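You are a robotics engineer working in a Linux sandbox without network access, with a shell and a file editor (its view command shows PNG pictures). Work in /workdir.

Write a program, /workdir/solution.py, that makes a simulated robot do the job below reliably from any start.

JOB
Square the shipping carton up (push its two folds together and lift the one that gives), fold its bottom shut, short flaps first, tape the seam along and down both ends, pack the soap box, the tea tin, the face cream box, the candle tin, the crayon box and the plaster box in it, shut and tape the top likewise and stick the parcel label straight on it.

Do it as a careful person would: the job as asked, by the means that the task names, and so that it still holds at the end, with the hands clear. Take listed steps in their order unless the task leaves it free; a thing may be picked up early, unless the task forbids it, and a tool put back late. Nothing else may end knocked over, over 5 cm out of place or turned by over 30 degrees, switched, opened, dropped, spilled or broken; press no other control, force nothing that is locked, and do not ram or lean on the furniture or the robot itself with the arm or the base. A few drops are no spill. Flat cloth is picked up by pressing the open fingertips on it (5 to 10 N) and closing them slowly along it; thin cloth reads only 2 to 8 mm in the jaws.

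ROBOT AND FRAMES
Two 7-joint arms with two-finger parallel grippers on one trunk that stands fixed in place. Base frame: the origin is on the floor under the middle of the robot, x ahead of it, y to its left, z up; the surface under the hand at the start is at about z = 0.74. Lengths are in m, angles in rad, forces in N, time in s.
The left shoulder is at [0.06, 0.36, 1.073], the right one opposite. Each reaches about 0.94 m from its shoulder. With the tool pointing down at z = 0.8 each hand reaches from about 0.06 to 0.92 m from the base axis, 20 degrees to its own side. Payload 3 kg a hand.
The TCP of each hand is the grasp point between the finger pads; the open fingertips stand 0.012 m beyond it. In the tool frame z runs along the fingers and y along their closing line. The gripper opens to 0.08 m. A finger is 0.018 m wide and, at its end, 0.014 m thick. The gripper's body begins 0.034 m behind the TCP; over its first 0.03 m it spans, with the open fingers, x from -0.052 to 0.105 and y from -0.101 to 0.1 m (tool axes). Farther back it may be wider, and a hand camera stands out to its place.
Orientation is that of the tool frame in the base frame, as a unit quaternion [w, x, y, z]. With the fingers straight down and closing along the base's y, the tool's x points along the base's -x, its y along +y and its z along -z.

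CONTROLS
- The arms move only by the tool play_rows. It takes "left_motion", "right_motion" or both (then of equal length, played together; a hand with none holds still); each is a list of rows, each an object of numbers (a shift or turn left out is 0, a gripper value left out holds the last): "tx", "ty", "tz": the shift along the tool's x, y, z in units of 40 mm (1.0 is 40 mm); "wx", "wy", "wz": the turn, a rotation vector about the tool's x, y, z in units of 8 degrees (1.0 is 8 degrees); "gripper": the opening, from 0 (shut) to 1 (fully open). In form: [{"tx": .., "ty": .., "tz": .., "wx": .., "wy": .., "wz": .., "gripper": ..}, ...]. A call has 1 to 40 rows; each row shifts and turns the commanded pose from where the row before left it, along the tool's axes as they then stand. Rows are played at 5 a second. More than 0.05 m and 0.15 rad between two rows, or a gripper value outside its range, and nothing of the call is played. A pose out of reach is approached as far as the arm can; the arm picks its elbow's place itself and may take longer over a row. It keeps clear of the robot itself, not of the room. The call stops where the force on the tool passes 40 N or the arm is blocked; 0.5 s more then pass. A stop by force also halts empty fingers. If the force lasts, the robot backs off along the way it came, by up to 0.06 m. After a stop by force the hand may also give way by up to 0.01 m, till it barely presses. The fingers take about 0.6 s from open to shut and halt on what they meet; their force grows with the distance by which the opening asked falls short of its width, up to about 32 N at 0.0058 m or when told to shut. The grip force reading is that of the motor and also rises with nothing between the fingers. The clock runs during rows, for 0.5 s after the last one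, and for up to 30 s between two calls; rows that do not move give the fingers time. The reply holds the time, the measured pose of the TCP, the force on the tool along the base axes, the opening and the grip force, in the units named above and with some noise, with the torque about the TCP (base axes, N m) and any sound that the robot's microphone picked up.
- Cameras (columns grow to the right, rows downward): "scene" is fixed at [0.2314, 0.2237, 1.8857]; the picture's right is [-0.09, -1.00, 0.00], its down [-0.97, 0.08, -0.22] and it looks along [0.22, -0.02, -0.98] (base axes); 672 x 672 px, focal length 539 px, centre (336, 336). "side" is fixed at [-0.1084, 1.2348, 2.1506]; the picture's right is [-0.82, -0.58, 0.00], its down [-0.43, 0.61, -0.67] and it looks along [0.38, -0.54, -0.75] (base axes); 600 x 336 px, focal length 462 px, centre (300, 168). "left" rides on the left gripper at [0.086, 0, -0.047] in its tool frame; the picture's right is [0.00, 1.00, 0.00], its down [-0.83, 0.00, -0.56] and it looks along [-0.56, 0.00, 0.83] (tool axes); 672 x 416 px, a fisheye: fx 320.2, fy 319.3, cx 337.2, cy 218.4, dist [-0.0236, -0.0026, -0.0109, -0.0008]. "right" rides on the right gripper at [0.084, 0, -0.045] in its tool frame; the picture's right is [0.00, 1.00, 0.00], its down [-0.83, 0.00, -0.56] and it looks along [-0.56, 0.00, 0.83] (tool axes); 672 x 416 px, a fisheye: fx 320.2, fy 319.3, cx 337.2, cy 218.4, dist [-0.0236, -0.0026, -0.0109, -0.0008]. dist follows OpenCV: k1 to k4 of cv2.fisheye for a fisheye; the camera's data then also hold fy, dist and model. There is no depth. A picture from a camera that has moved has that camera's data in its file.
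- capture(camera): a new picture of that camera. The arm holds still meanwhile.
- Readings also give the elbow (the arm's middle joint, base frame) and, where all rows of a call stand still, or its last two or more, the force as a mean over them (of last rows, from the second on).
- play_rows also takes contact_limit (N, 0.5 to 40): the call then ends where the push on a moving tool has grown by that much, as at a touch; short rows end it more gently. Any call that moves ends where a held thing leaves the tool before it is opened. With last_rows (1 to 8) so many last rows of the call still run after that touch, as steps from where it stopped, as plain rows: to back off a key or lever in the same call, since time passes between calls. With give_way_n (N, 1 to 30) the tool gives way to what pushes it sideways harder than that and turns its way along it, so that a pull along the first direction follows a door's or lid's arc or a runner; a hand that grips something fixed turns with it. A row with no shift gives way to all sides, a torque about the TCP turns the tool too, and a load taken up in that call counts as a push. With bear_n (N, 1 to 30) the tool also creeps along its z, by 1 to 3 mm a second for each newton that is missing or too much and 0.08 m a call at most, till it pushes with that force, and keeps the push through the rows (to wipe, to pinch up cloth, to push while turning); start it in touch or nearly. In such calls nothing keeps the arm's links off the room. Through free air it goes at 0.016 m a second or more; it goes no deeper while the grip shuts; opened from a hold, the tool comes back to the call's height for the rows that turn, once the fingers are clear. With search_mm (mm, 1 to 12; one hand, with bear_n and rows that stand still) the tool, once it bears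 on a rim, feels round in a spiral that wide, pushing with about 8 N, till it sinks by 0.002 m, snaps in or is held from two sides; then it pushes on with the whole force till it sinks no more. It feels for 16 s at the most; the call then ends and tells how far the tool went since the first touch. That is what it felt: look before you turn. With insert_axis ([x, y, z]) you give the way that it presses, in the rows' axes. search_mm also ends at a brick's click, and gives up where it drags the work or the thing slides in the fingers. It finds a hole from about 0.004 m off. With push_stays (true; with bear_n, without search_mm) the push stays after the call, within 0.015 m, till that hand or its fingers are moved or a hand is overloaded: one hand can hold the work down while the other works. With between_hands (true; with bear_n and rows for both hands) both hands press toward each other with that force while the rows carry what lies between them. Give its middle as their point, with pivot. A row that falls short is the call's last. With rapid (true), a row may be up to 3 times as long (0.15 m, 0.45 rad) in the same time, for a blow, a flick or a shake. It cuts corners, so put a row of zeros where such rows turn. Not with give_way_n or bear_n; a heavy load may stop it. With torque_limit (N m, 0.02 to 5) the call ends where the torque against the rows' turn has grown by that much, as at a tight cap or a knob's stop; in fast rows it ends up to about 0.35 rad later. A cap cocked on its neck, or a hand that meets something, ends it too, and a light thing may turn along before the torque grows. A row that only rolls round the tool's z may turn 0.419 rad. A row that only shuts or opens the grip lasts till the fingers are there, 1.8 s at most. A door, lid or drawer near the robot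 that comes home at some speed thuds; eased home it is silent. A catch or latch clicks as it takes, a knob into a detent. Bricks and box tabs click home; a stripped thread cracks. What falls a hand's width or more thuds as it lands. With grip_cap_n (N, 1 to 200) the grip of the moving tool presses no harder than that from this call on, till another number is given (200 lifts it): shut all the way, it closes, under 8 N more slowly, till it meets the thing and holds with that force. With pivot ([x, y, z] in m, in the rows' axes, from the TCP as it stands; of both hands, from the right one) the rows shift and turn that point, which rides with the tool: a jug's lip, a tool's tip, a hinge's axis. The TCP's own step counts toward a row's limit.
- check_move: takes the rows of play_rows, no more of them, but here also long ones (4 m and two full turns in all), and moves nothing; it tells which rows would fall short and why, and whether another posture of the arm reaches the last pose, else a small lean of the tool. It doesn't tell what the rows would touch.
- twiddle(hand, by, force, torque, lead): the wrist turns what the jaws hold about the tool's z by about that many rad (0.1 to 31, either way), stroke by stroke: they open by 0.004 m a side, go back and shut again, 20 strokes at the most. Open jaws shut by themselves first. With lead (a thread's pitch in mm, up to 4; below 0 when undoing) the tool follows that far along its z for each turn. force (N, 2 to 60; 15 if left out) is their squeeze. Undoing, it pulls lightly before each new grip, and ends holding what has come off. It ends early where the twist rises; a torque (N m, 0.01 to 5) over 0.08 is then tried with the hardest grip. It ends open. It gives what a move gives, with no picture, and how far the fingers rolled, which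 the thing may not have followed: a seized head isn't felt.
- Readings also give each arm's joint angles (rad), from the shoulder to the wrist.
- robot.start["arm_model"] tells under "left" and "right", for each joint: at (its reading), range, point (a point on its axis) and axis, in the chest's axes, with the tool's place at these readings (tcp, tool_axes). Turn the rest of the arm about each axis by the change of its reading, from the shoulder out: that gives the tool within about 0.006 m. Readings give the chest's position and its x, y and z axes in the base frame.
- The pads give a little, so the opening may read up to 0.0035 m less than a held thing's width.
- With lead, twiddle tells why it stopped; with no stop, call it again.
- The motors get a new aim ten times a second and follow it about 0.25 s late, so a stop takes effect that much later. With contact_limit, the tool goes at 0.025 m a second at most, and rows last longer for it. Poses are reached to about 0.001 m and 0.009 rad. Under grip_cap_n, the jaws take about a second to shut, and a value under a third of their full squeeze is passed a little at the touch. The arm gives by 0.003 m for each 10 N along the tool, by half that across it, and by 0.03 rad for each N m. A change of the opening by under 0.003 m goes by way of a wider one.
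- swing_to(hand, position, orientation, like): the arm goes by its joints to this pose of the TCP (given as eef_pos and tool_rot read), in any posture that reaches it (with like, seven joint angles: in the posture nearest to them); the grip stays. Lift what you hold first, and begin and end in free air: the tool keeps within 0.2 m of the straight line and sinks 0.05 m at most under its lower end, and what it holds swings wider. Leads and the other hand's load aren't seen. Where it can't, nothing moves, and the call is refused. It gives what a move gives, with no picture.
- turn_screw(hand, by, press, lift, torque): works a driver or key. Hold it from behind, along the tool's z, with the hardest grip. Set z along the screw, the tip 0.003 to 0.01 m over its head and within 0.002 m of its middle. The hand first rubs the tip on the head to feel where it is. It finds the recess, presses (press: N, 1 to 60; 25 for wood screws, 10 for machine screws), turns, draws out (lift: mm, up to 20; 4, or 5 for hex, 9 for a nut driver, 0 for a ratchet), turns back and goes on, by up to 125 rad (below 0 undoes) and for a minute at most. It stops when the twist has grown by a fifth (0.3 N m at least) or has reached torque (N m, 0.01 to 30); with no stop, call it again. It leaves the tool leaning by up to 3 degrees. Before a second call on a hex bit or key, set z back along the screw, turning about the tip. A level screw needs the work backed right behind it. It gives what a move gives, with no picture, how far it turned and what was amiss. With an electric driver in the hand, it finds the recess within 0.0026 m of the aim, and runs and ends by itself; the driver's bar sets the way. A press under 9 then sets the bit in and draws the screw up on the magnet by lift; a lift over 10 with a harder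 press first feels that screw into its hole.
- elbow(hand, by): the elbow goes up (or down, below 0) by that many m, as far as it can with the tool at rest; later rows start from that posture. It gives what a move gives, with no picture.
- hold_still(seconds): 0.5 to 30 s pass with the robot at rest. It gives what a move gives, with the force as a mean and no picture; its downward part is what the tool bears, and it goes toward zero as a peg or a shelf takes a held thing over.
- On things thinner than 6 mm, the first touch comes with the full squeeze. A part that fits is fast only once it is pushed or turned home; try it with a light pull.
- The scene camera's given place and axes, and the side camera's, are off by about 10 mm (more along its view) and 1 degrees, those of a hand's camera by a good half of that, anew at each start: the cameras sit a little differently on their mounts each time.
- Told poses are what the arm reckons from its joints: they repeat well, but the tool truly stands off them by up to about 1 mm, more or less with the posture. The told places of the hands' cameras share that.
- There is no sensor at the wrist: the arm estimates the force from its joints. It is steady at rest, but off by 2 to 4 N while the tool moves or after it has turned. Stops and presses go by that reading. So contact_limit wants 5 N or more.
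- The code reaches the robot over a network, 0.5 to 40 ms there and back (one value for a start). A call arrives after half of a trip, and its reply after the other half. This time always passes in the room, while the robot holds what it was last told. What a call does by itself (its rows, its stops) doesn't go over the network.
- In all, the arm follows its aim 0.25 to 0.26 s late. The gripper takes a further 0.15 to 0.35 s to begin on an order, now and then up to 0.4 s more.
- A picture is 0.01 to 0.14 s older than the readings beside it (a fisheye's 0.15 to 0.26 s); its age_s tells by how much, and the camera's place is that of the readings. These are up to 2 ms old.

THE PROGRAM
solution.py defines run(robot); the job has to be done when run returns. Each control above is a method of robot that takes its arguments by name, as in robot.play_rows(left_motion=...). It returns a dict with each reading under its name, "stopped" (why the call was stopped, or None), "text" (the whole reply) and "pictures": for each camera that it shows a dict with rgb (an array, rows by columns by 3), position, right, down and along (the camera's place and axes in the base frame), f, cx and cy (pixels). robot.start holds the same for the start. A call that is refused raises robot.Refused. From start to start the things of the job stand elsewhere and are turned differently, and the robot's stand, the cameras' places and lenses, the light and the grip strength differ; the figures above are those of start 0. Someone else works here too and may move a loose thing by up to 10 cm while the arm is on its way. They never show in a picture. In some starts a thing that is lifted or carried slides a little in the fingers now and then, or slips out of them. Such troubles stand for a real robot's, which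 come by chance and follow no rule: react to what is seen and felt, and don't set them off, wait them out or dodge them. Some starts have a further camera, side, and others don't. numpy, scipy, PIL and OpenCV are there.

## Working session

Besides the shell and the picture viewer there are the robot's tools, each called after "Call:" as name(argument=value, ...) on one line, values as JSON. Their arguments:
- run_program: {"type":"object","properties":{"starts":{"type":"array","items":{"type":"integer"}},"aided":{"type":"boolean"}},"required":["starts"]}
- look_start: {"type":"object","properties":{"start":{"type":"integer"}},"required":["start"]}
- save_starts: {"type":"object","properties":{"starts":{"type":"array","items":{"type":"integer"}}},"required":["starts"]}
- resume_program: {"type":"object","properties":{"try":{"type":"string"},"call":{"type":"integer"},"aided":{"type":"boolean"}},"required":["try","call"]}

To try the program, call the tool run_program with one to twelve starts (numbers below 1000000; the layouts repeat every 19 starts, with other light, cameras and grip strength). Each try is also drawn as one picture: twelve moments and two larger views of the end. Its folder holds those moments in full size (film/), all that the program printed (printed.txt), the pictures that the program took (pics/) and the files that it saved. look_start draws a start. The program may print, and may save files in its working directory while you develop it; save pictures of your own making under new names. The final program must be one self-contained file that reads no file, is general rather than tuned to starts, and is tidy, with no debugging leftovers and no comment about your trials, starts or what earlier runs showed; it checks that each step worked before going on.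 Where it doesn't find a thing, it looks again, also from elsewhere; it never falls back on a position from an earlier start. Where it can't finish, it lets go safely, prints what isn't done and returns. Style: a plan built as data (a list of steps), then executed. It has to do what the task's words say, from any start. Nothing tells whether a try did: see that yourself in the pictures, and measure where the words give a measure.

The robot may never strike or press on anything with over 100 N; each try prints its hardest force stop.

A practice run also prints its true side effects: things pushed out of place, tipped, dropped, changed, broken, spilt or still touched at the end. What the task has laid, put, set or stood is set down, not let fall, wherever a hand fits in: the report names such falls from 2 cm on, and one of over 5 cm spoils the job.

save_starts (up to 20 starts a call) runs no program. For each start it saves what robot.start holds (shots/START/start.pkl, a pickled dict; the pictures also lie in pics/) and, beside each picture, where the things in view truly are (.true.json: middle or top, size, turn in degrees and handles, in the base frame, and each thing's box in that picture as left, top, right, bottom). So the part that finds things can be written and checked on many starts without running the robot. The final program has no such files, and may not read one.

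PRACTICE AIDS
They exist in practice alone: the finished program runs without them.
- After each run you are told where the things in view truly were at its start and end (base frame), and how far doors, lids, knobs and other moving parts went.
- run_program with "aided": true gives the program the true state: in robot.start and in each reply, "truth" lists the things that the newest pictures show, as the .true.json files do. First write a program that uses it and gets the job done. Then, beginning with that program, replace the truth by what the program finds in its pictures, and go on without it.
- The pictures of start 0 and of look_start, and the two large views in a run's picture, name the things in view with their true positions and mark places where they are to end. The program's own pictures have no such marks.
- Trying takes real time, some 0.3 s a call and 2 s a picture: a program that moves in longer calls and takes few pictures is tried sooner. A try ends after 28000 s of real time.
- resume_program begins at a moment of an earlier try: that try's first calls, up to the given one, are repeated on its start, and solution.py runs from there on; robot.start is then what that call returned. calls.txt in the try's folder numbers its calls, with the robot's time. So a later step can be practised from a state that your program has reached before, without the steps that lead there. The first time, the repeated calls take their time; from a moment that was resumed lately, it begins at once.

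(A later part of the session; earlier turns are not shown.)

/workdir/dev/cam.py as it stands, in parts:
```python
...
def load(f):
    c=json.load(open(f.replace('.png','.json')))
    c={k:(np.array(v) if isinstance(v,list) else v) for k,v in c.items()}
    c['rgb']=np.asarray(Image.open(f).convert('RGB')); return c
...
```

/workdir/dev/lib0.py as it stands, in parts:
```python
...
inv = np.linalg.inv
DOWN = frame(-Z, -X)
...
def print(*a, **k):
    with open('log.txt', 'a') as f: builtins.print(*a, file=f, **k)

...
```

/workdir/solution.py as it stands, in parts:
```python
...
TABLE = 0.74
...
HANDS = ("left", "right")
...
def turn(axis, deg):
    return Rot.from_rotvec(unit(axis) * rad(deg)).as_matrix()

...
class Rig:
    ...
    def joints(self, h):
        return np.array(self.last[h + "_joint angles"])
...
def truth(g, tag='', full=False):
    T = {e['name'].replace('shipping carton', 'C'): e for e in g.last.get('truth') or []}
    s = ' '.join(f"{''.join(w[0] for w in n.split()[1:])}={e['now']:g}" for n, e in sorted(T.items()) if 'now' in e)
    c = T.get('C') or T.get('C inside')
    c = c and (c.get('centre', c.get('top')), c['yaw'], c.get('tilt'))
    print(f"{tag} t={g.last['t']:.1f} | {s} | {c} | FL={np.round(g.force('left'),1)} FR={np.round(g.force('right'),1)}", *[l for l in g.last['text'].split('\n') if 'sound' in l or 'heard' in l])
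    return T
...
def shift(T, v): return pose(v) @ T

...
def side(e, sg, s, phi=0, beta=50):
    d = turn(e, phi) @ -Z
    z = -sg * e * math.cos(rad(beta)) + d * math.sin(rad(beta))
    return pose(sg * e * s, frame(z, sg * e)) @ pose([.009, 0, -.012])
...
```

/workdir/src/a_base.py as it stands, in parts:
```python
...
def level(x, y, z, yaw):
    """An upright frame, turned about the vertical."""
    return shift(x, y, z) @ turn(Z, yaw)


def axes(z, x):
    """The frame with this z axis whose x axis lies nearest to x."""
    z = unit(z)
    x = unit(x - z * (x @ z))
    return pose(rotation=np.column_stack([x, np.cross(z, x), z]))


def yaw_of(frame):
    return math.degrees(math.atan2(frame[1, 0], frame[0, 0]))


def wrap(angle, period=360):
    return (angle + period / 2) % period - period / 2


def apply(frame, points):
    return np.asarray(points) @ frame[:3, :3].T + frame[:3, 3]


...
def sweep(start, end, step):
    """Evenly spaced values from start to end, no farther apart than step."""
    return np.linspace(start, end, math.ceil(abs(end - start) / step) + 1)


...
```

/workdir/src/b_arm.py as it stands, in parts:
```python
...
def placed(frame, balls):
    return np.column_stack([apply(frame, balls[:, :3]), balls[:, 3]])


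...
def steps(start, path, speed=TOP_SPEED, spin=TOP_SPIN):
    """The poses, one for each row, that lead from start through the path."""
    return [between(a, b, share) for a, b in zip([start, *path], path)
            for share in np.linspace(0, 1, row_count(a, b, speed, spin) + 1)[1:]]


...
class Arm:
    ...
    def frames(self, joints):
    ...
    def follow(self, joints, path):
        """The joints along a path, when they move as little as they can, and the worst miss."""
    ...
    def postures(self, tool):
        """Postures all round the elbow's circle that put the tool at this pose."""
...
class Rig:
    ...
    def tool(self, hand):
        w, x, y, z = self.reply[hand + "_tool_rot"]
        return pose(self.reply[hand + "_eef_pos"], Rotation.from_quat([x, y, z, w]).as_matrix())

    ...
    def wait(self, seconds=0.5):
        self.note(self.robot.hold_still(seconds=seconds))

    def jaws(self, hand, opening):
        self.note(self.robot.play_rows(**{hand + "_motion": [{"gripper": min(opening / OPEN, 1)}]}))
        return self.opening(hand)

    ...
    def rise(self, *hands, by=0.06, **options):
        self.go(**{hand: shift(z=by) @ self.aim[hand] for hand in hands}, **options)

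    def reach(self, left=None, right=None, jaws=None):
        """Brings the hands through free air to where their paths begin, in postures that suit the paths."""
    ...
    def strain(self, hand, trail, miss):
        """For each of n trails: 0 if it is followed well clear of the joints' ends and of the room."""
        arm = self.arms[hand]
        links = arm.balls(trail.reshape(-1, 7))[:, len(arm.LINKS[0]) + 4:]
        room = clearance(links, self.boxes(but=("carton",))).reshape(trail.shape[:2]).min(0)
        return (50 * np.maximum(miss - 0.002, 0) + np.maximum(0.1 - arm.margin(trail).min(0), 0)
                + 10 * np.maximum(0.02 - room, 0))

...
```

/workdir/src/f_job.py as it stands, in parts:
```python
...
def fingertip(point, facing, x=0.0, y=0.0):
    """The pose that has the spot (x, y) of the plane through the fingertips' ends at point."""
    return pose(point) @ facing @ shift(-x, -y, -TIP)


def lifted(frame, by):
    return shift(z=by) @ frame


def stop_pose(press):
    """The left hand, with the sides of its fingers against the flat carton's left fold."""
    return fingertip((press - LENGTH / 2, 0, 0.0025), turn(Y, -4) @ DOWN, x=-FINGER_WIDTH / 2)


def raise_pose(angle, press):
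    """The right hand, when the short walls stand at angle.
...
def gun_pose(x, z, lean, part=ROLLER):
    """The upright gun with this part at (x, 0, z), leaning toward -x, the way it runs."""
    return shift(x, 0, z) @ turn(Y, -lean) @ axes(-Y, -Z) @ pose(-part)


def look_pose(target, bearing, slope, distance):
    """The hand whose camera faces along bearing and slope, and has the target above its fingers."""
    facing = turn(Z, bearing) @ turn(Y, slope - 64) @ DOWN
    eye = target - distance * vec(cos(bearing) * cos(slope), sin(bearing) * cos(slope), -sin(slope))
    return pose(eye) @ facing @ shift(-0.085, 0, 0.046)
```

View /workdir/start0/pics/000_scene.png

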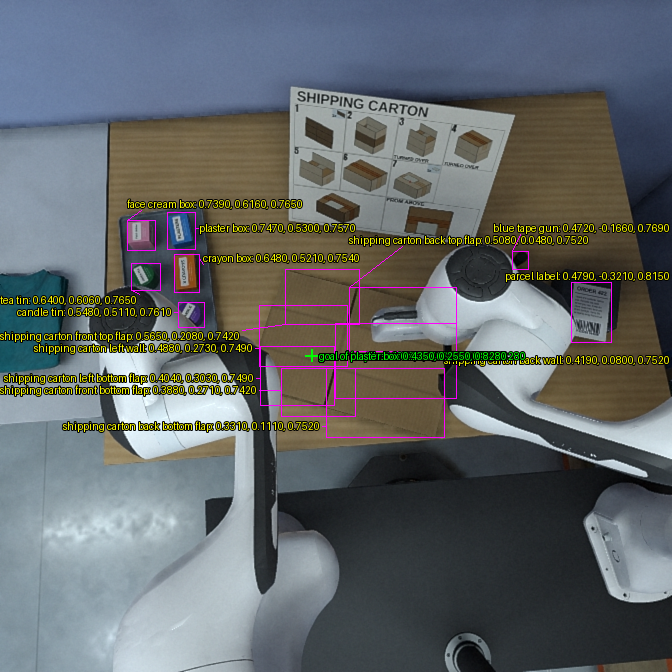

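```bash
cd /workdir && cut -c1-200 runs/013_start13/log.txt | grep -v '^ t=' | head -30; cut -c1-200 runs/015_start13/log.txt | grep -v '^ t=' | head -8;  cut -c1-200 runs/019_start13/log.txt | grep -v '^ t=' | head -20; python3 -c "
import pickle,numpy as np,math
F=pickle.load(open('dev/found.pkl','rb'))
for s,f in sorted(F.items()):
    print(s,*[f'{k}({v[0,3]:.2f},{v[1,3]:.2f},{math.degrees(math.atan2(v[1,0],v[0,0])):.0f})' for k,v in (f.items() if isinstance(f,dict) else zip('table tray leaflet gun label flat'.split(),f))])
"
```

```text
start t=63.8 | bbf=0 btf=0 bw=99.4 ltf=0 lw=80.6 rbf=0 rtf=-0 rw=80.6 | None | FL=[ 2.7 -0.7 -2.8] FR=[ 1.2  0.4 -3.9]
beside t=85.7 | bbf=0 btf=0 bw=99.4 lbf=0 ltf=0 lw=80.6 rbf=0 rtf=-0 rw=80.6 | None | FL=[ 1.8 -0.8 -0.3] FR=[ 0.  -0.1  4.8]
touch t=87.0 | bbf=0 btf=0 bw=90.7 lbf=0 ltf=0 lw=89.3 rbf=0 rtf=-0 rw=89.3 | None | FL=[ 1.1  6.  -1.3] FR=[ 0.9 -5.   4.1]
squeeze t=87.8 | bbf=0 btf=0 bw=91 lbf=0 ltf=0 lw=89 rbf=0 rtf=-0 rw=89 | None | FL=[ 0.8 14.9 -1.2] FR=[  0.5 -16.1   5.6]
turned t=93.7 | bbf=0 bw=93.1 lbf=0 ltf=0 lw=87 rbf=0.1 rtf=-0 rw=86.9 | ([0.54, 0.27, 0.969], -88.0, None) | FL=[-2.4 13.6 -2.3] FR=[ -0.3 -15.6   0.3]
down t=95.2 | bbf=0 bw=92.1 lbf=0 ltf=0 lw=87.9 rbf=0.1 rtf=-0 rw=87.9 | ([0.54, 0.269, 0.922], -89.0, None) | FL=[-0.6 18.2 -2.5] FR=[ -0.8 -16.6   4.9]
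free t=97.8 | bw=91.6 lbf=0 ltf=0 lw=88.4 rbf=0.1 rtf=-0 rw=88.4 | ([0.452, 0.267, 0.876], -89.0, 90) | FL=[ 0.9 -4.7 -1.9] FR=[-1.   3.7  1.4]
free t=99.8 | bbf=0 fbf=0.1 lbf=0 lw=88.4 rbf=0.1 rtf=-0 rw=88.4 | ([0.452, 0.267, 0.876], -89.0, 90) | FL=[ 1.4 -2.7 -2. ] FR=[0.1 1.  3.7]
{'name': 'shipping carton', 'centre': [0.452, 0.267, 0.876], 'size': [0.24, 0.101, 0.004], 'yaw': -89.0, 'tilt': 90, 'foot_top_z': [0.826, 0.927]}
{'name': 'soap box', 'centre': [0.805, 0.63, 0.758], 'size': [0.075, 0.048, 0.028], 'yaw': -57.0, 'tilt': 0, 'foot_top_z': [0.744, 0.772]}
{'name': 'shipping carton inside', 'top': [0.539, 0.268, 0.921], 'size': [0.228, 0.158], 'yaw': -89.0}
{'name': 'tea tin', 'centre': [0.855, 0.544, 0.765], 'size': [0.05, 0.05, 0.042], 'yaw': -40.0, 'tilt': 0, 'foot_top_z': [0.744, 0.786]}
{'name': 'face cream box', 'centre': [0.905, 0.457, 0.765], 'size': [0.048, 0.048, 0.042], 'yaw': -64.0, 'tilt': 0, 'foot_top_z': [0.744, 0.786]}
{'name': 'candle tin', 'centre': [0.731, 0.587, 0.761], 'size': [0.052, 0.052, 0.034], 'yaw': -95.0, 'tilt': 0, 'foot_top_z': [0.744, 0.778]}
{'name': 'crayon box', 'centre': [0.781, 0.5, 0.754], 'size': [0.078, 0.045, 0.02], 'yaw': -62.0, 'tilt': 0, 'foot_top_z': [0.744, 0.764]}
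{'name': 'plaster box', 'centre': [0.831, 0.414, 0.757], 'size': [0.07, 0.044, 0.026], 'yaw': -56.0, 'tilt': 0, 'foot_top_z': [0.744, 0.77]}
{'name': 'parcel label', 'centre': [0.632, -0.33, 0.815], 'size': [0.076, 0.114, 0.0], 'yaw': -90.0, 'tilt': 0, 'foot_top_z': [0.814, 0.816]}
{'name': 'shipping carton right bottom flap', 'centre': [0.541, 0.144, 0.966], 'handles': [[0.513, 0.145, 1.001]], 'moves': 'turns', 'axis': [-1.0, 0.01, 0.0], 'pivot': [0.541, 0.144, 0.923], 'now': 0
{'name': 'shipping carton left bottom flap', 'centre': [0.537, 0.388, 0.966], 'handles': [[0.565, 0.387, 1.001]], 'moves': 'turns', 'axis': [1.0, -0.01, 0.0], 'pivot': [0.537, 0.388, 0.923], 'now': 0.
{'name': 'shipping carton right wall', 'centre': [0.541, 0.144, 0.876], 'moves': 'turns', 'axis': [0.0, 0.0, 1.0], 'pivot': [0.456, 0.147, 0.876], 'now': 88.4, 'shut_open': [90.0, 0.0]}
{'name': 'shipping carton left wall', 'centre': [0.537, 0.388, 0.876], 'moves': 'turns', 'axis': [0.0, 0.0, 1.0], 'pivot': [0.622, 0.385, 0.876], 'now': 88.4, 'shut_open': [90.0, 0.0]}
{'name': 'shipping carton back bottom flap', 'centre': [0.626, 0.265, 0.97], 'handles': [[0.626, 0.226, 1.005]], 'moves': 'turns', 'axis': [0.01, -1.0, 0.0], 'pivot': [0.626, 0.265, 0.927], 'now': 0.0
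{'name': 'shipping carton front bottom flap', 'centre': [0.452, 0.267, 0.97], 'handles': [[0.452, 0.306, 1.005]], 'moves': 'turns', 'axis': [-0.01, 1.0, 0.0], 'pivot': [0.452, 0.267, 0.927], 'now': 0.
{'name': 'shipping carton right top flap', 'centre': [0.541, 0.144, 0.787], 'handles': [[0.541, 0.144, 0.752]], 'moves': 'turns', 'axis': [1.0, -0.01, 0.0], 'pivot': [0.541, 0.144, 0.83], 'now': -0.0,
start t=99.8 | bbf=0 fbf=0.1 lbf=0 lw=88.4 rbf=0.1 rtf=-0 rw=88.4 | ([0.452, 0.267, 0.876], -89.0, 90) | FL=[ 1.4 -2.7 -2. ] FR=[0.1 1.  3.7]
in t=112.1 | bw=91.1 lbf=126.1 ltf=0 lw=88.9 rbf=126.3 rtf=-0 rw=88.9 | ([0.452, 0.266, 0.876], -89.0, 90) | FL=[ 0.3 -0.2  4.8] FR=[2.1 2.1 4.2]
out t=113.9 | bbf=0 bw=91.1 fbf=-0.9 lbf=68.7 lw=88.9 rbf=69 rw=88.9 | ([0.451, 0.265, 0.876], -89.0, 90) | FL=[ 0.8 -0.2 -0.1] FR=[-0.6  0.9  0.1]
0.0031
turned t=122.5 | bbf=0 bw=90.3 fbf=0.2 lbf=68.5 lw=89.7 rbf=68.9 rw=89.7 | ([0.582, 0.206, 0.876], -180.0, 90) | FL=[-0.6 -0.7  3.7] FR=[ 0.7 -1.   0.3]
free t=124.0 | bbf=0 bw=90.3 fbf=0.2 lbf=68.5 lw=89.7 rbf=68.9 rw=89.7 | ([0.582, 0.206, 0.876], -180.0, 90) | FL=[-0.6 -0.1 -1.3] FR=[ 0.5 -1.   0.2]
{'name': 'shipping carton inside', 'top': [0.582, 0.12, 0.921], 'size': [0.228, 0.158], 'yaw': -180.0}
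STOP stopped in row 5 (right hand): the force on the tool passed its limit at 54 N (the readings are from after the stop); the commanded pose is now the measured one
start t=124.0 | bbf=0 bw=90.3 fbf=0.2 lbf=68.5 lw=89.7 rbf=68.9 rw=89.7 | ([0.582, 0.206, 0.876], -180.0, 90) | FL=[-0.6 -0.1 -1.3] FR=[ 0.5 -1.   0.2]
pinned t=129.8 | bbf=0 bw=90.5 fbf=-1.8 lbf=88.9 lw=89.5 rbf=89.2 rw=89.5 | ([0.582, 0.211, 0.876], -180.0, 90) | FL=[-3.9 -1.8  4.4] FR=[ 1.3  1.1 -0.3]
long t=131.1 | bbf=6.9 bw=90.4 fbf=-1.6 lbf=89.1 lw=89.6 rbf=89.3 rw=89.6 | ([0.582, 0.212, 0.876], -180.0, 90) | FL=[-1.4 -1.1  2.9] FR=[-0.2 -0.8  1.8]
long t=132.1 | bbf=13.6 bw=89.7 fbf=-1.5 lbf=88.9 lw=90.3 rbf=89.2 rw=90.3 | ([0.582, 0.215, 0.876], 180.0, 90) | FL=[-2.   0.1  3.2] FR=[-0.9 -1.2  6.6]
long t=133.2 | bbf=37.2 bw=89.3 fbf=-1.5 lbf=89.3 lw=90.7 rbf=89.5 rw=90.7 | ([0.583, 0.217, 0.876], 180.0, 90) | FL=[-3.8  1.2  1.1] FR=[ 0.  -1.5  6.9]
left off t=134.5 | bbf=38 bw=89.4 fbf=-1.5 lbf=87.1 lw=90.6 rbf=85.3 rw=90.6 | ([0.583, 0.217, 0.876], 180.0, 90) | FL=[-1.2 -0.7 -0.5] FR=[1.1 0.5 5.3]
right flat t=139.6 | bbf=89.8 bw=89.5 fbf=-1.5 lbf=89.7 rbf=89.7 rtf=-0 rw=90.5 | ([0.583, 0.193, 0.885], 180.0, 93) | FL=[-1.1 -1.7 -1.4] FR=[1.  4.5 5.4]
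long t=140.9 | bbf=90 bw=89.5 fbf=1.7 lbf=89.7 rbf=89.7 rtf=-0 rw=90.5 | ([0.583, 0.193, 0.884], 180.0, 93) | FL=[-2.  -0.4 -0.4] FR=[0.4 4.2 4.9]
long t=142.2 | bbf=88.7 bw=87.9 fbf=34.7 lbf=89.7 rbf=89.6 rtf=-0 rw=92.1 | ([0.589, 0.183, 0.876], 174.0, 90) | FL=[-0.4  0.2  6.6] FR=[-0.1  3.3  4.3]
long t=143.6 | bbf=88.9 bw=87.9 fbf=81.7 lbf=89.7 lw=92.1 rbf=89.6 rw=92.1 | ([0.59, 0.194, 0.876], 174.0, 90) | FL=[ 2.  -7.8  8.8] FR=[0.3 6.4 3.6]
long free t=147.0 | bbf=50.7 bw=88 fbf=43 lbf=88.8 lw=92 rbf=88.7 rw=92 | ([0.59, 0.193, 0.876], 173.0, 90) | FL=[-2.1 -2.3 -0.8] FR=[-0.7  1.9 -1.3]
hold t=152.4 | bbf=82.5 bw=88.1 fbf=81.1 lbf=89.6 rbf=89.5 rw=91.9 | ([0.59, 0.192, 0.876], 173.0, 90) | FL=[-1.1 -2.   9. ] FR=[1.9 0.3 0.8]
hold t=153.2 | bbf=88.1 bw=88.1 fbf=87.9 lbf=89.7 rbf=89.7 rw=91.9 | ([0.59, 0.192, 0.876], 173.0, 90) | FL=[-0.1 -0.5  8. ] FR=[2.7 0.8 0.8]
hold t=153.9 | bbf=90.1 bw=88.1 fbf=90.3 lbf=90 rbf=90 rw=91.9 | ([0.59, 0.192, 0.876], 173.0, 90) | FL=[-1.4  0.5 13.7] FR=[2.8 0.7 0.6]
0.0218
{'name': 'blue tape gun', 'centre': [0.598, -0.174, 0.769], 'size': [0.307, 0.125, 0.058], 'yaw': 0.0, 'tilt': 0, 'foot_top_z': [0.74, 0.798], 'handles': [[0.505, -0.191, 0.769]]}
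{'name': 'blue tape gun', 'centre': [0.598, -0.175, 0.886], 'size': [0.307, 0.125, 0.058], 'yaw': 0.0, 'tilt': 3, 'foot_top_z': [0.849, 0.922], 'handles': [[0.505, -0.192, 0.89]]}
{'name': 'blue tape gun', 'centre': [0.79, 0.122, 1.021], 'size': [0.307, 0.125, 0.058], 'yaw': 85.0, 'tilt': 93, 'foot_top_z': [0.866, 1.176], 'handles': [[0.773, 0.117, 1.114]]} [0.771 0.12  1.112]
0 table(0.25,0.70,0) tray(0.65,0.57,4) leaflet(0.71,0.08,-12) gun(0.38,-0.19,3) label(0.48,-0.32,-17) flat(0.48,0.23,-110)
1 table(0.25,0.70,0) tray(0.51,0.55,124) leaflet(0.70,0.22,2) gun(0.37,-0.19,6) label(0.49,-0.32,-1) flat(0.39,0.18,-75)
2 table(0.40,0.51,0) tray(0.52,0.33,96) leaflet(0.86,-0.01,10) gun(0.52,-0.37,-4) label(0.62,-0.52,2) flat(0.63,0.01,-85)
3 table(0.45,0.56,0) tray(0.66,0.39,56) leaflet(0.92,-0.09,14) gun(0.59,-0.33,10) label(0.70,-0.48,8) flat(0.60,0.06,-81)
4 table(0.45,0.61,0) tray(0.77,0.47,8) leaflet(0.88,0.09,8) gun(0.56,-0.27,-1) label(0.72,-0.43,12) flat(0.60,0.17,-97)
6 table(0.30,0.65,0) tray(0.55,0.50,36) leaflet(0.76,0.05,0) gun(0.40,-0.24,0) label(0.53,-0.38,-0) flat(0.48,0.16,-90)
7 table(0.35,0.65,0) tray(0.60,0.47,36) leaflet(0.74,-0.06,-2) gun(0.45,-0.22,1) label(0.61,-0.38,-12) flat(0.53,0.15,-74)
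8 table(0.35,0.65,0) tray(0.56,0.45,12) leaflet(0.77,0.07,-4) gun(0.45,-0.24,2) label(0.59,-0.38,4) flat(0.52,0.14,-85)
9 table(0.30,0.65,0) tray(0.70,0.51,8) leaflet(0.76,-0.05,12) gun(0.40,-0.20,-9) label(0.52,-0.37,-1) flat(0.45,0.24,-77)
10 table(0.35,0.61,0) tray(0.69,0.41,16) leaflet(0.81,-0.07,16) gun(0.47,-0.29,2) label(0.58,-0.42,2) flat(0.53,0.10,-68)
12 table(0.40,0.65,0) tray(0.75,0.44,168) leaflet(0.86,0.09,-16) gun(0.49,-0.20,-8) label(0.64,-0.37,-10) flat(0.57,0.15,-93)
17 table(0.45,0.61,0) tray(0.71,0.46,32) leaflet(0.88,0.01,10) gun(0.57,-0.25,-3) label(0.67,-0.43,5) flat(0.58,0.10,-69)
18 table(0.26,0.66,0) tray(0.56,0.54,164) leaflet(0.73,0.12,6) gun(0.35,-0.18,3) label(0.47,-0.38,5) flat(0.37,0.27,-3)
```

```bash
cd /workdir && cut -c1-330 runs/024_start13/log.txt | head -30; ls runs/024_start13/pics runs/023_start13/pics runs/022_start13/pics; cut -c1-250 runs/022_start13/log.txt | grep -v '^ t='
```

```text
STOP stopped in row 15 (right hand): the arm was blocked (forearm on something outside); the commanded pose is now the measured one
 t=7.2 l p=[ 0.5902 -0.1743  0.9643] err=0.0mm/0.0 F=[ 0.3 -2.2 -1.4] op=0.0801 q=[ 0.1   0.76  0.78  1.64 -0.27  0.57 -0.64]
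 t=7.2 r p=[ 0.5404 -0.3287  0.864 ] err=0.0mm/0.0 F=[ 1.7 -2.4  2.7] op=0.0364 q=[-0.98  0.3   0.98  2.55 -2.84  0.5   1.1 ]
 t=7.2 | bbf=0 btf=0 bw=178 | ([0.538, 0.21, 0.828], -90.0, None) | FL=[ 0.3 -2.2 -1.4] FR=[ 1.7 -2.4  2.7]
runs/022_start13/pics:
160_side.json
160_side.png
168_side.json
168_side.png
171_left.json
171_left.png
173_left.json
173_left.png

runs/023_start13/pics:
141_side.json
141_side.png

runs/024_start13/pics:
000_left.json
000_left.png
000_right.json
000_right.png
000_scene.json
000_scene.png
000_side.json
000_side.png
002_left.json
002_left.png
005_side.json
005_side.png
start t=179.2 | bbf=90.2 fbf=90.3 lbf=90 lw=91.9 rbf=90 rw=91.9 | ([0.59, 0.193, 0.876], 173.0, 90) | FL=[ 2.5 -1.1 -2.2] FR=[ 1.3  2.8 -4.3]
hold t=181.1 | bbf=90.2 fbf=90.3 lbf=90 lw=91.9 rbf=90 rw=91.9 | ([0.59, 0.192, 0.876], 173.0, 90) | FL=[-2.8 -3.7  9.5] FR=[ 1.1  2.6 -5.3]
    roller [-0.0201 -0.0004  0.0109] M [0.19, 0.29, 0.21] ([0.708, 0.09, 1.046], 90)
end t=185.2 | bbf=90.2 fbf=90.3 lbf=90 lw=91.9 rbf=90 rw=91.9 | ([0.59, 0.193, 0.876], 173.0, 90) | FL=[-1.5 -2.2  7.3] FR=[-0.1  4.7 -1.2] heard: rip, rip, rip
    roller [ 0.1147 -0.0002  0.0112] M [-0.28, -0.5, 0.05] ([0.391, 0.129, 1.069], 90)
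corner t=186.8 | bbf=90.2 fbf=90.3 lbf=90 lw=91.9 rbf=90 rw=91.9 | ([0.59, 0.193, 0.876], 173.0, 90) | FL=[-0.5 -3.1  6.2] FR=[-6.2  5.2 -0.6]
    roller [ 0.1333 -0.0006  0.    ] M [-0.27, 0.32, 0.19] ([0.358, 0.135, 1.048], 90)
down -0.025 t=187.9 | bbf=90.2 fbf=90.3 lbf=90 lw=91.9 rbf=90 rw=91.9 | ([0.59, 0.193, 0.876], 173.0, 90) | FL=[-0.6 -3.   5.9] FR=[-2.1  6.2 -6.6] heard: rip
    roller [ 0.1341  0.0004 -0.0292] M [-0.03, 0.38, 0.3] ([0.358, 0.134, 1.02], 90)
down -0.055 t=189.0 | bbf=90.2 fbf=90.3 lbf=90 lw=91.9 rbf=90 rw=91.9 | ([0.59, 0.193, 0.876], 173.0, 90) | FL=[ 1.  -2.   6.2] FR=[-2.1  6.1 -4.6]
    roller [ 0.1335 -0.0002 -0.0585] M [-0.28, 0.41, 0.4] ([0.359, 0.134, 0.99], 90)
cut 45 t=190.6 | bbf=90.2 fbf=90.3 lbf=90 lw=91.9 rbf=90 rw=91.9 | ([0.59, 0.193, 0.876], 173.0, 90) | FL=[ 0.4 -2.9  6.6] FR=[-1.8  4.6 -7.3]
    roller [ 0.1327 -0.0011 -0.0593] M [-0.06, 0.22, -0.05] ([0.388, 0.13, 1.006], 90)
cut 38 t=191.7 | bbf=90.2 fbf=90.3 lbf=90 lw=91.9 rbf=90 rw=91.9 | ([0.59, 0.193, 0.876], 173.0, 90) | FL=[-0.7 -2.   7.5] FR=[-1.7  4.8 -7.6] heard: snap
    roller [ 0.1353 -0.0009 -0.0561] M [-0.09, 0.19, -0.05] ([0.401, 0.129, 1.015], 89)
cut 31 t=192.8 | bbf=90.2 fbf=90.2 lbf=90 lw=91.9 rbf=90 rw=91.9 | ([0.59, 0.193, 0.876], 173.0, 90) | FL=[ 0.3 -2.1  6.6] FR=[-2.7  5.  -6. ]
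    roller [ 0.1393 -0.0005 -0.0535] M [-0.14, 0.23, 0.04] ([0.415, 0.126, 1.023], 89)
cut 24 t=194.2 | bbf=90.2 fbf=90.2 lbf=90 lw=91.9 rbf=90 rw=91.9 | ([0.59, 0.193, 0.876], 173.0, 90) | FL=[ 1.7 -1.   5.5] FR=[-7.   4.2 -3.7]
    roller [ 0.1434 -0.0024 -0.0496] M [-0.12, 0.32, -0.01] ([0.429, 0.126, 1.029], 90)
push t=194.9 | bbf=90.2 fbf=90.3 lbf=90 lw=91.9 rbf=90 rw=91.9 | ([0.591, 0.193, 0.876], 173.0, 90) | FL=[ 4.1 -2.   6.3] FR=[-12.2   5.4   5.8]
    roller [ 0.1463 -0.0049 -0.0536] M [-0.02, 0.53, 0.2] ([0.427, 0.128, 1.025], 90)
away t=197.4 | bbf=90.1 fbf=90.3 lbf=90 lw=91.9 rbf=90 rw=91.9 | ([0.591, 0.193, 0.876], 173.0, 90) | FL=[ 2.3 -2.7  7.2] FR=[ 1.   4.3 -6.5]
    roller [ 0.1776 -0.0006 -0.0617] M [0.0, 0.08, 0.25] ([0.378, 0.132, 1.015], 89)
look t=200.2 | bbf=90.1 bw=88.1 fbf=90.3 rbf=90 rtf=-0 rw=91.9 | ([0.591, 0.193, 0.876], 173.0, 90) | FL=[-0.3 -0.8  0.6] FR=[ 0.8  4.7 -7.1]
    roller [ 0.1777 -0.0007 -0.0613] M [0.0, 0.18, 0.12] ([0.378, 0.132, 1.015], 89)
look t=202.7 | bbf=90.1 fbf=90.3 ftf=1.6 lbf=90 rbf=90 rw=91.9 | ([0.591, 0.193, 0.876], 173.0, 90) | FL=[ 1.1 -2.6 -2.2] FR=[ 0.5  3.8 -7.4]
    roller [ 0.1773 -0.0009 -0.0611] M [0.0, -0.09, 0.17] ([0.378, 0.132, 1.015], 89)
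```

```bash
cd /workdir && cat > dev/wrap.py <<'EOF'


# ============================================================ dev only
import builtins, pickle, time, traceback, base64, zlib
np.set_printoptions(suppress=True, linewidth=200, precision=4)
def print(*a, **k):
    with open('log.txt', 'a') as f: builtins.print(*a, file=f, **k)
def xyyaw(f): return f"({f[0,3]:.4f},{f[1,3]:.4f},{f[2,3]:.4f},{yaw_of(f):.1f})"
class Spy:
    """logs every call"""
    def __init__(self, robot, n=0):
        self._r, self.start, self.Refused = robot, robot.start, robot.Refused
        self.truth = {e['name']: e for e in robot.start.get('truth') or []}; self.last = robot.start; self.n = n
    def state(self):
        T = {n.replace('shipping carton', 'C'): e for n, e in self.truth.items()}
        s = ' '.join(f"{''.join(w[0] for w in n.split()[1:])}={e['now']:.0f}" for n, e in sorted(T.items()) if 'now' in e and abs(e['now']) > .5)
        c = T.get('C')
        return s + (f" C{c['centre']} {c['yaw']:.0f}/{c['tilt']}" if c else '')
    def __getattr__(self, name):
        def call(**kw):
            r = getattr(self._r, name)(**kw); self.n += 1
            if r.get('truth'): self.truth = {e['name']: e for e in r['truth']}
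            if name == 'capture': return r
            self.last = r
            hs = [h for h in HANDS if h + '_motion' in kw or kw.get('hand') == h] or HANDS
            rows = max([len(v) for k, v in kw.items() if k.endswith('_motion')] or [0])
            f = lambda v, n: ','.join(f'{x:.{n}f}' for x in v)
            print(f"  #{self.n} {name[:4]}{rows or ''} t={r['t']:.1f}", *[f"{h[0].upper()}({f(r[h + '_eef_pos'], 3)}) F({f(r[h + '_force'], 0)}) o{r[h + '_opening'] * 1000:.0f}" for h in hs], '|', self.state(),
                  *[l for l in r['text'].split('\n') if l.startswith('heard')], ('STOP ' + r['stopped'][:110]) if r['stopped'] else '')
            return r
        return call
def room_from(table, tray, leaflet, gun, label):
    return {"table": [Box(table, (0, 0.6, -0.1), (0.8, -TABLE_WIDTH, 0))], **furniture(table), "tray": tray_boxes(tray), "leaflet": leaflet_boxes(leaflet), "gun": gun_boxes(gun), "feeder": feeder_boxes(label)}
EOF
cat > src/e_room.py <<'EOF'


def furniture(table):
    """The rack at the table's right end and the shelf over its far side."""
    return {"rack": [Box(table, (-1, -TABLE_WIDTH - 0.02, -0.7), (0.8, -2, 1.3))],
            "shelf": [Box(table, (0.58, 1, 0.56), (1, -2, 0.9))]}


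def tray_boxes(tray):
    return [Box(shift(z=TABLE - tray[2, 3]) @ tray, (-0.162, -0.097, 0), (0.162, 0.097, 0.016)),
            Box(shift(z=TABLE - tray[2, 3]) @ tray, (-0.14, -0.08, 0), (0.14, 0.08, 0.046))]


def leaflet_boxes(leaflet):
    return [Box(leaflet @ turn(Y, 20), (0, -0.215, 0), (0.03, 0.215, 0.283))]


def gun_boxes(gun):
    return [Box(gun, (-0.06, -0.012, -0.029), (0.08, 0.012, 0.018)),
            Box(gun, (0.076, -0.03, -0.029), (0.184, 0.08, 0.029)),
            Box(gun, (0.17, -0.046, -0.029), (0.248, 0, 0.029))]


def feeder_boxes(label):
    return [Box(label, (-0.034, -0.06, TABLE - FEEDER_TOP), (0.085, 0.06, 0))]
EOF
cat > build <<'EOF'
#!/bin/bash
# build [dev parts...] -> solution.py
cd /workdir; cat src/*.py "$@" > solution.py; python3 -m py_compile solution.py && rm -rf __pycache__ && wc -l solution.py
EOF
chmod +x build
cat > dev/load.py <<'EOF'
import glob, pickle, sys, time
for f in sorted(glob.glob('/workdir/src/*.py')) + ['/workdir/dev/wrap.py']:
    exec(compile(open(f).read(), f, 'exec'))
print = builtins.print
FOUND = {s: dict(zip('table tray leaflet gun label flat'.split(), f)) if not isinstance(f, dict) else f for s, f in pickle.load(open('/workdir/dev/found.pkl', 'rb')).items()}
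START = pickle.load(open('/workdir/shots/0/start.pkl', 'rb'))
EOF
cat > /tmp/l1.py <<'EOF'
exec(open('/workdir/dev/load.py').read())
class R: start=START
g=Rig(R)
arm=g.arms['right']
print(arm.frames(g.joints('right'))[0,7]-g.tool('right'))
for s,f in sorted(FOUND.items()):
    g.room=room_from(*[f[k] for k in 'table tray leaflet gun label'.split()])
    out=[]
    for rho in (40,50,60):
      for cam in (1,-1):
        for beta in (0,25):
            P=f['label']@shift(-.05)@turn(Y,rho)@turn(Z,-beta)@axes(X,cam*Y)
            path=[shift(-.03,0,.03)@P,shift(-.03)@P,P,shift(-.03,0,.08)@P]
            Q=arm.postures(path[0])
            if not len(Q): out.append(' -- '); continue
            Q=Q[::len(Q)//40+1]
            tr,miss=arm.follow(Q,steps(path[0],path))
            out.append('%.2f'%g.strain('right',tr,miss).min())
      out.append('|')
    print('%2d'%s,*out)
EOF
time python3 /tmp/l1.py
```

```text
[[ 0.     -0.      0.0015  0.0001]
 [ 0.     -0.      0.0022  0.0004]
 [-0.0015  0.0022  0.      0.001 ]
 [ 0.      0.      0.      0.    ]]
 0 0.00 0.00 0.00 0.00 | 0.00 0.00 0.00 0.00 | 0.00 0.00 0.00 0.00 |
 1 0.79 0.00 0.83 0.00 | 0.00 0.00 0.00 0.00 | 0.00 0.00 0.00 0.00 |
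 2 0.00 0.00 0.00 0.00 | 0.00 0.00 0.00 0.00 | 0.00 0.00 0.00 0.00 |
 3 0.00 0.00 0.00 0.00 | 0.00 0.00 0.00 0.00 | 0.00 0.00 0.00 0.00 |
 4 0.00 0.00 0.00 0.00 | 0.00 0.00 0.00 0.00 | 0.00 0.00 0.00 0.00 |
 6 0.85 0.00 0.95 0.00 | 0.00 0.00 0.00 0.00 | 0.00 0.00 0.00 0.00 |
 7 0.00 0.00 0.00 0.00 | 0.00 0.00 0.00 0.00 | 0.00 0.00 0.00 0.00 |
 8 0.01 0.00 0.01 0.00 | 0.00 0.00 0.00 0.00 | 0.00 0.00 0.00 0.00 |
 9 1.50 0.00 1.49 0.00 | 0.00 0.00 0.00 0.00 | 0.00 0.00 0.00 0.00 |
10 0.00 0.00 0.01 0.00 | 0.00 0.00 0.00 0.00 | 0.00 0.00 0.00 0.00 |
12 0.00 0.00 0.00 0.00 | 0.00 0.00 0.00 0.00 | 0.00 0.00 0.00 0.00 |
17 0.00 0.00 0.00 0.00 | 0.00 0.00 0.00 0.00 | 0.00 0.00 0.00 0.00 |
18 1.32 0.00 1.22 0.00 | 0.05 0.00 0.08 0.00 | 0.05 0.00 0.04 0.00 |
real	0m2.188s
user	0m2.259s
sys	0m0.056s
```

```bash
cd /workdir && python3 - <<'EOF'
import pickle,numpy as np
exec(open('/workdir/dev/load.py').read())
open('dev/known.py','w').write("\nKNOWN = "+repr({s:{k:[round(float(v[0,3]),4),round(float(v[1,3]),4),round(float(v[2,3]),4),round(yaw_of(v),1)] for k,v in f.items()} for s,f in FOUND.items()})+"""
def known(robot):
    T = robot.truth['shipping carton inside']
    def d(k):
        f = level(*k['flat']) @ shift(0, -.045)
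        return norm(f[:2, 3] - T['top'][:2]) + abs(k['flat'][3] - T['yaw']) / 100
    s = min(KNOWN, key=lambda s: d(KNOWN[s]))
    return s, {k: level(*v) for k, v in KNOWN[s].items()}
""")
EOF
cat > dev/x1.py <<'EOF'

def true_flat(r):
    T = r.truth; c = T.get('shipping carton inside'); 
    if 'shipping carton' in T: C = vec(*T['shipping carton']['centre'][:2]); yaw = T['shipping carton']['yaw']
    else: yaw = c['yaw']; C = vec(*c['top'][:2]) + vec(-sin(yaw), cos(yaw)) * 0.0445
    if 'shipping carton back wall' in T:
        e = vec(*T['shipping carton back wall']['pivot'][:2]) - C; yaw = math.degrees(math.atan2(e[1], e[0]))
    return level(*C, TABLE, yaw)
def x_label(r, g, f):
    L = f['label']
    def rep(tag):
        print(tag, r.truth.get('parcel label')); g.wait(); r.capture(camera='left'); r.capture(camera='right'); print(tag, r.truth.get('parcel label'))
    def H(L, rho=50): return L @ shift(-.048) @ turn(Y, rho) @ axes(X, Y)
    def scoop(w): return fingertip((-.040, 0, -.001), turn(Y, 50) @ axes(X, Y), y=-w / 2)
    P = L @ scoop(.04)
    g.reach(left=look_pose(L[:3, 3] + (-.06, 0, 0), -90, 25, .22), right=[shift(-.03, 0, .06) @ P, shift(-.03) @ P, P], jaws={'right': .04})
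    g.go(right=[shift(-.03) @ P]); rep('before')
    g.go(right=P, speed=.05); rep('at')
    for w in (.03, .02, .01, .004): g.go(right=L @ scoop(w), jaws={'right': w})
    g.jaws('right', 0); rep('shut')
    P = g.aim['right']
    for k in (.02, .06, .11):
        g.go(right=shift(-k * .6, 0, k * .6) @ P, speed=.06); rep(f'pull {k}')
    B = f['flat'] @ shift(.17, -.09, .0125) @ turn(Z, 180)
    g.reach(left=look_pose(B[:3, 3] + (0, 0, .02), -160, 25, .22), right=[lifted(H(B), .15), lifted(H(B), .06)]); rep('over')
    g.go(right=lifted(H(B), .09), speed=.08); rep('low')
    g.go(right=lifted(H(B), .05), speed=.08); rep('low')
    g.go(right=lifted(H(B), .035), speed=.08); rep('low')
def x_drag(r, g, f):
    F = true_flat(r); print(xyyaw(F), xyyaw(f['flat']))
    T = level(.45, .2, TABLE, -75); grip = fingertip((.085, 0, FLAT_TOP), turn(Z, 45) @ DOWN)
    g.reach(left=lifted(F @ grip, .06), right=shift(.4, -.2, 1.05) @ DOWN)
    g.go(left=lifted(F @ grip, .005)); g.go(left=lifted(F @ grip, -.008), speed=.03)
    g.go(left=lifted(T @ grip, -.008), speed=.08, spin=25)
    g.rise('left'); print(xyyaw(true_flat(r)), xyyaw(T))
    x_square(r, g, f)
def x_square(r, g, f):
    F = true_flat(r); print(xyyaw(F), xyyaw(f['flat']))
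    press = lambda a: np.interp(a, (2, 8, 30, 60), (.004, .0065, .004, .003))
    arc = lambda a, b: [F @ raise_pose(t, press(t)) for t in sweep(a, b, 5)]
    L0, R0 = F @ stop_pose(-.01), F @ raise_pose(2, -.01)
    g.reach(left=[lifted(L0, .06), L0], right=[lifted(R0, .06), R0] + arc(2, 135), jaws={'left': .03, 'right': .08})
    g.wait(); r.capture(camera='left'); r.capture(camera='right')
    g.go(left=L0, right=R0, speed=.1)
    g.go(left=F @ stop_pose(.003), right=F @ raise_pose(2, .002), speed=.025)
    prev = 2
    for a in (8, 20, 40, 55, 70, 80, 90):
        g.go(right=arc(prev, a)[1:], speed=.04 if a < 21 else .08); prev = a
    r.capture(camera='scene')
    g.go(left=[F @ shift(-.05) @ stop_pose(0) if 0 else F @ shift(-.02, 0, .03) @ stop_pose(0), F @ shift(-.2, 0, .2) @ stop_pose(0)])
    for a in (100, 115, 135):
        g.go(right=arc(prev, a)[1:], speed=.08); prev = a
    g.wait(4)
    g.go(right=arc(135, 85), speed=.12)
    g.go(right=F @ shift(.02, 0, .05) @ raise_pose(85, 0)); g.wait(1)
    print(inv(F) @ true_flat(r))
def x_gun(r, g, f):
    G = f['gun'] @ GUN_GRIP
    def rep(tag):
        g.wait(); r.capture(camera='left'); r.capture(camera='right'); e = r.truth.get('blue tape gun')
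        print(tag, e, e and apply(GUN_GRIP @ inv(g.tool('right')), [e['handles'][0], e['centre']]))
    g.reach(left=look_pose(G[:3, 3] + (.04, 0, .02), -90, 20, .28), right=[lifted(G, .08), G], jaws={'right': .045})
    g.go(right=lifted(G, .01)); g.go(right=G, speed=.03); rep('at')
    g.jaws('right', 0); rep('shut')
    g.rise('right', by=.1); rep('up')
    del g.room['gun']; g.load['right'] = placed(inv(GUN_GRIP), GUN_BALLS)
    C = level(.58, .08, UPRIGHT_RIM, -45)
    path = [C @ gun_pose(*a) @ GUN_GRIP for a in ((.15, .05, -33), (.15, -.065, -33), (.13, .01, -33), (0, .01, -20), (-.13, .01, 53), (-.13, -.078, 53))]
    g.reach(left=look_pose(C[:3, 3] + (0, 0, .1), -130, 20, .3), right=path); rep('start')
    g.go(right=path[1:]); rep('end')
    g.reach(right=[lifted(G, .1), G]); g.go(right=lifted(G, .01)); g.go(right=G, speed=.03); g.jaws('right', .045); g.rise('right'); rep('back')
def run(robot):
    r = Spy(robot); g = Rig(r); s, f = known(r); print(s)
    g.room = room_from(*[f[k] for k in 'table tray leaflet gun label'.split()])
    try: {6: x_label, 18: x_drag, 4: x_square, 12: x_gun}[s](r, g, f)
    except Exception: print(traceback.format_exc())
EOF
./build dev/wrap.py dev/known.py dev/x1.py
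```

```text
1059 solution.py
```

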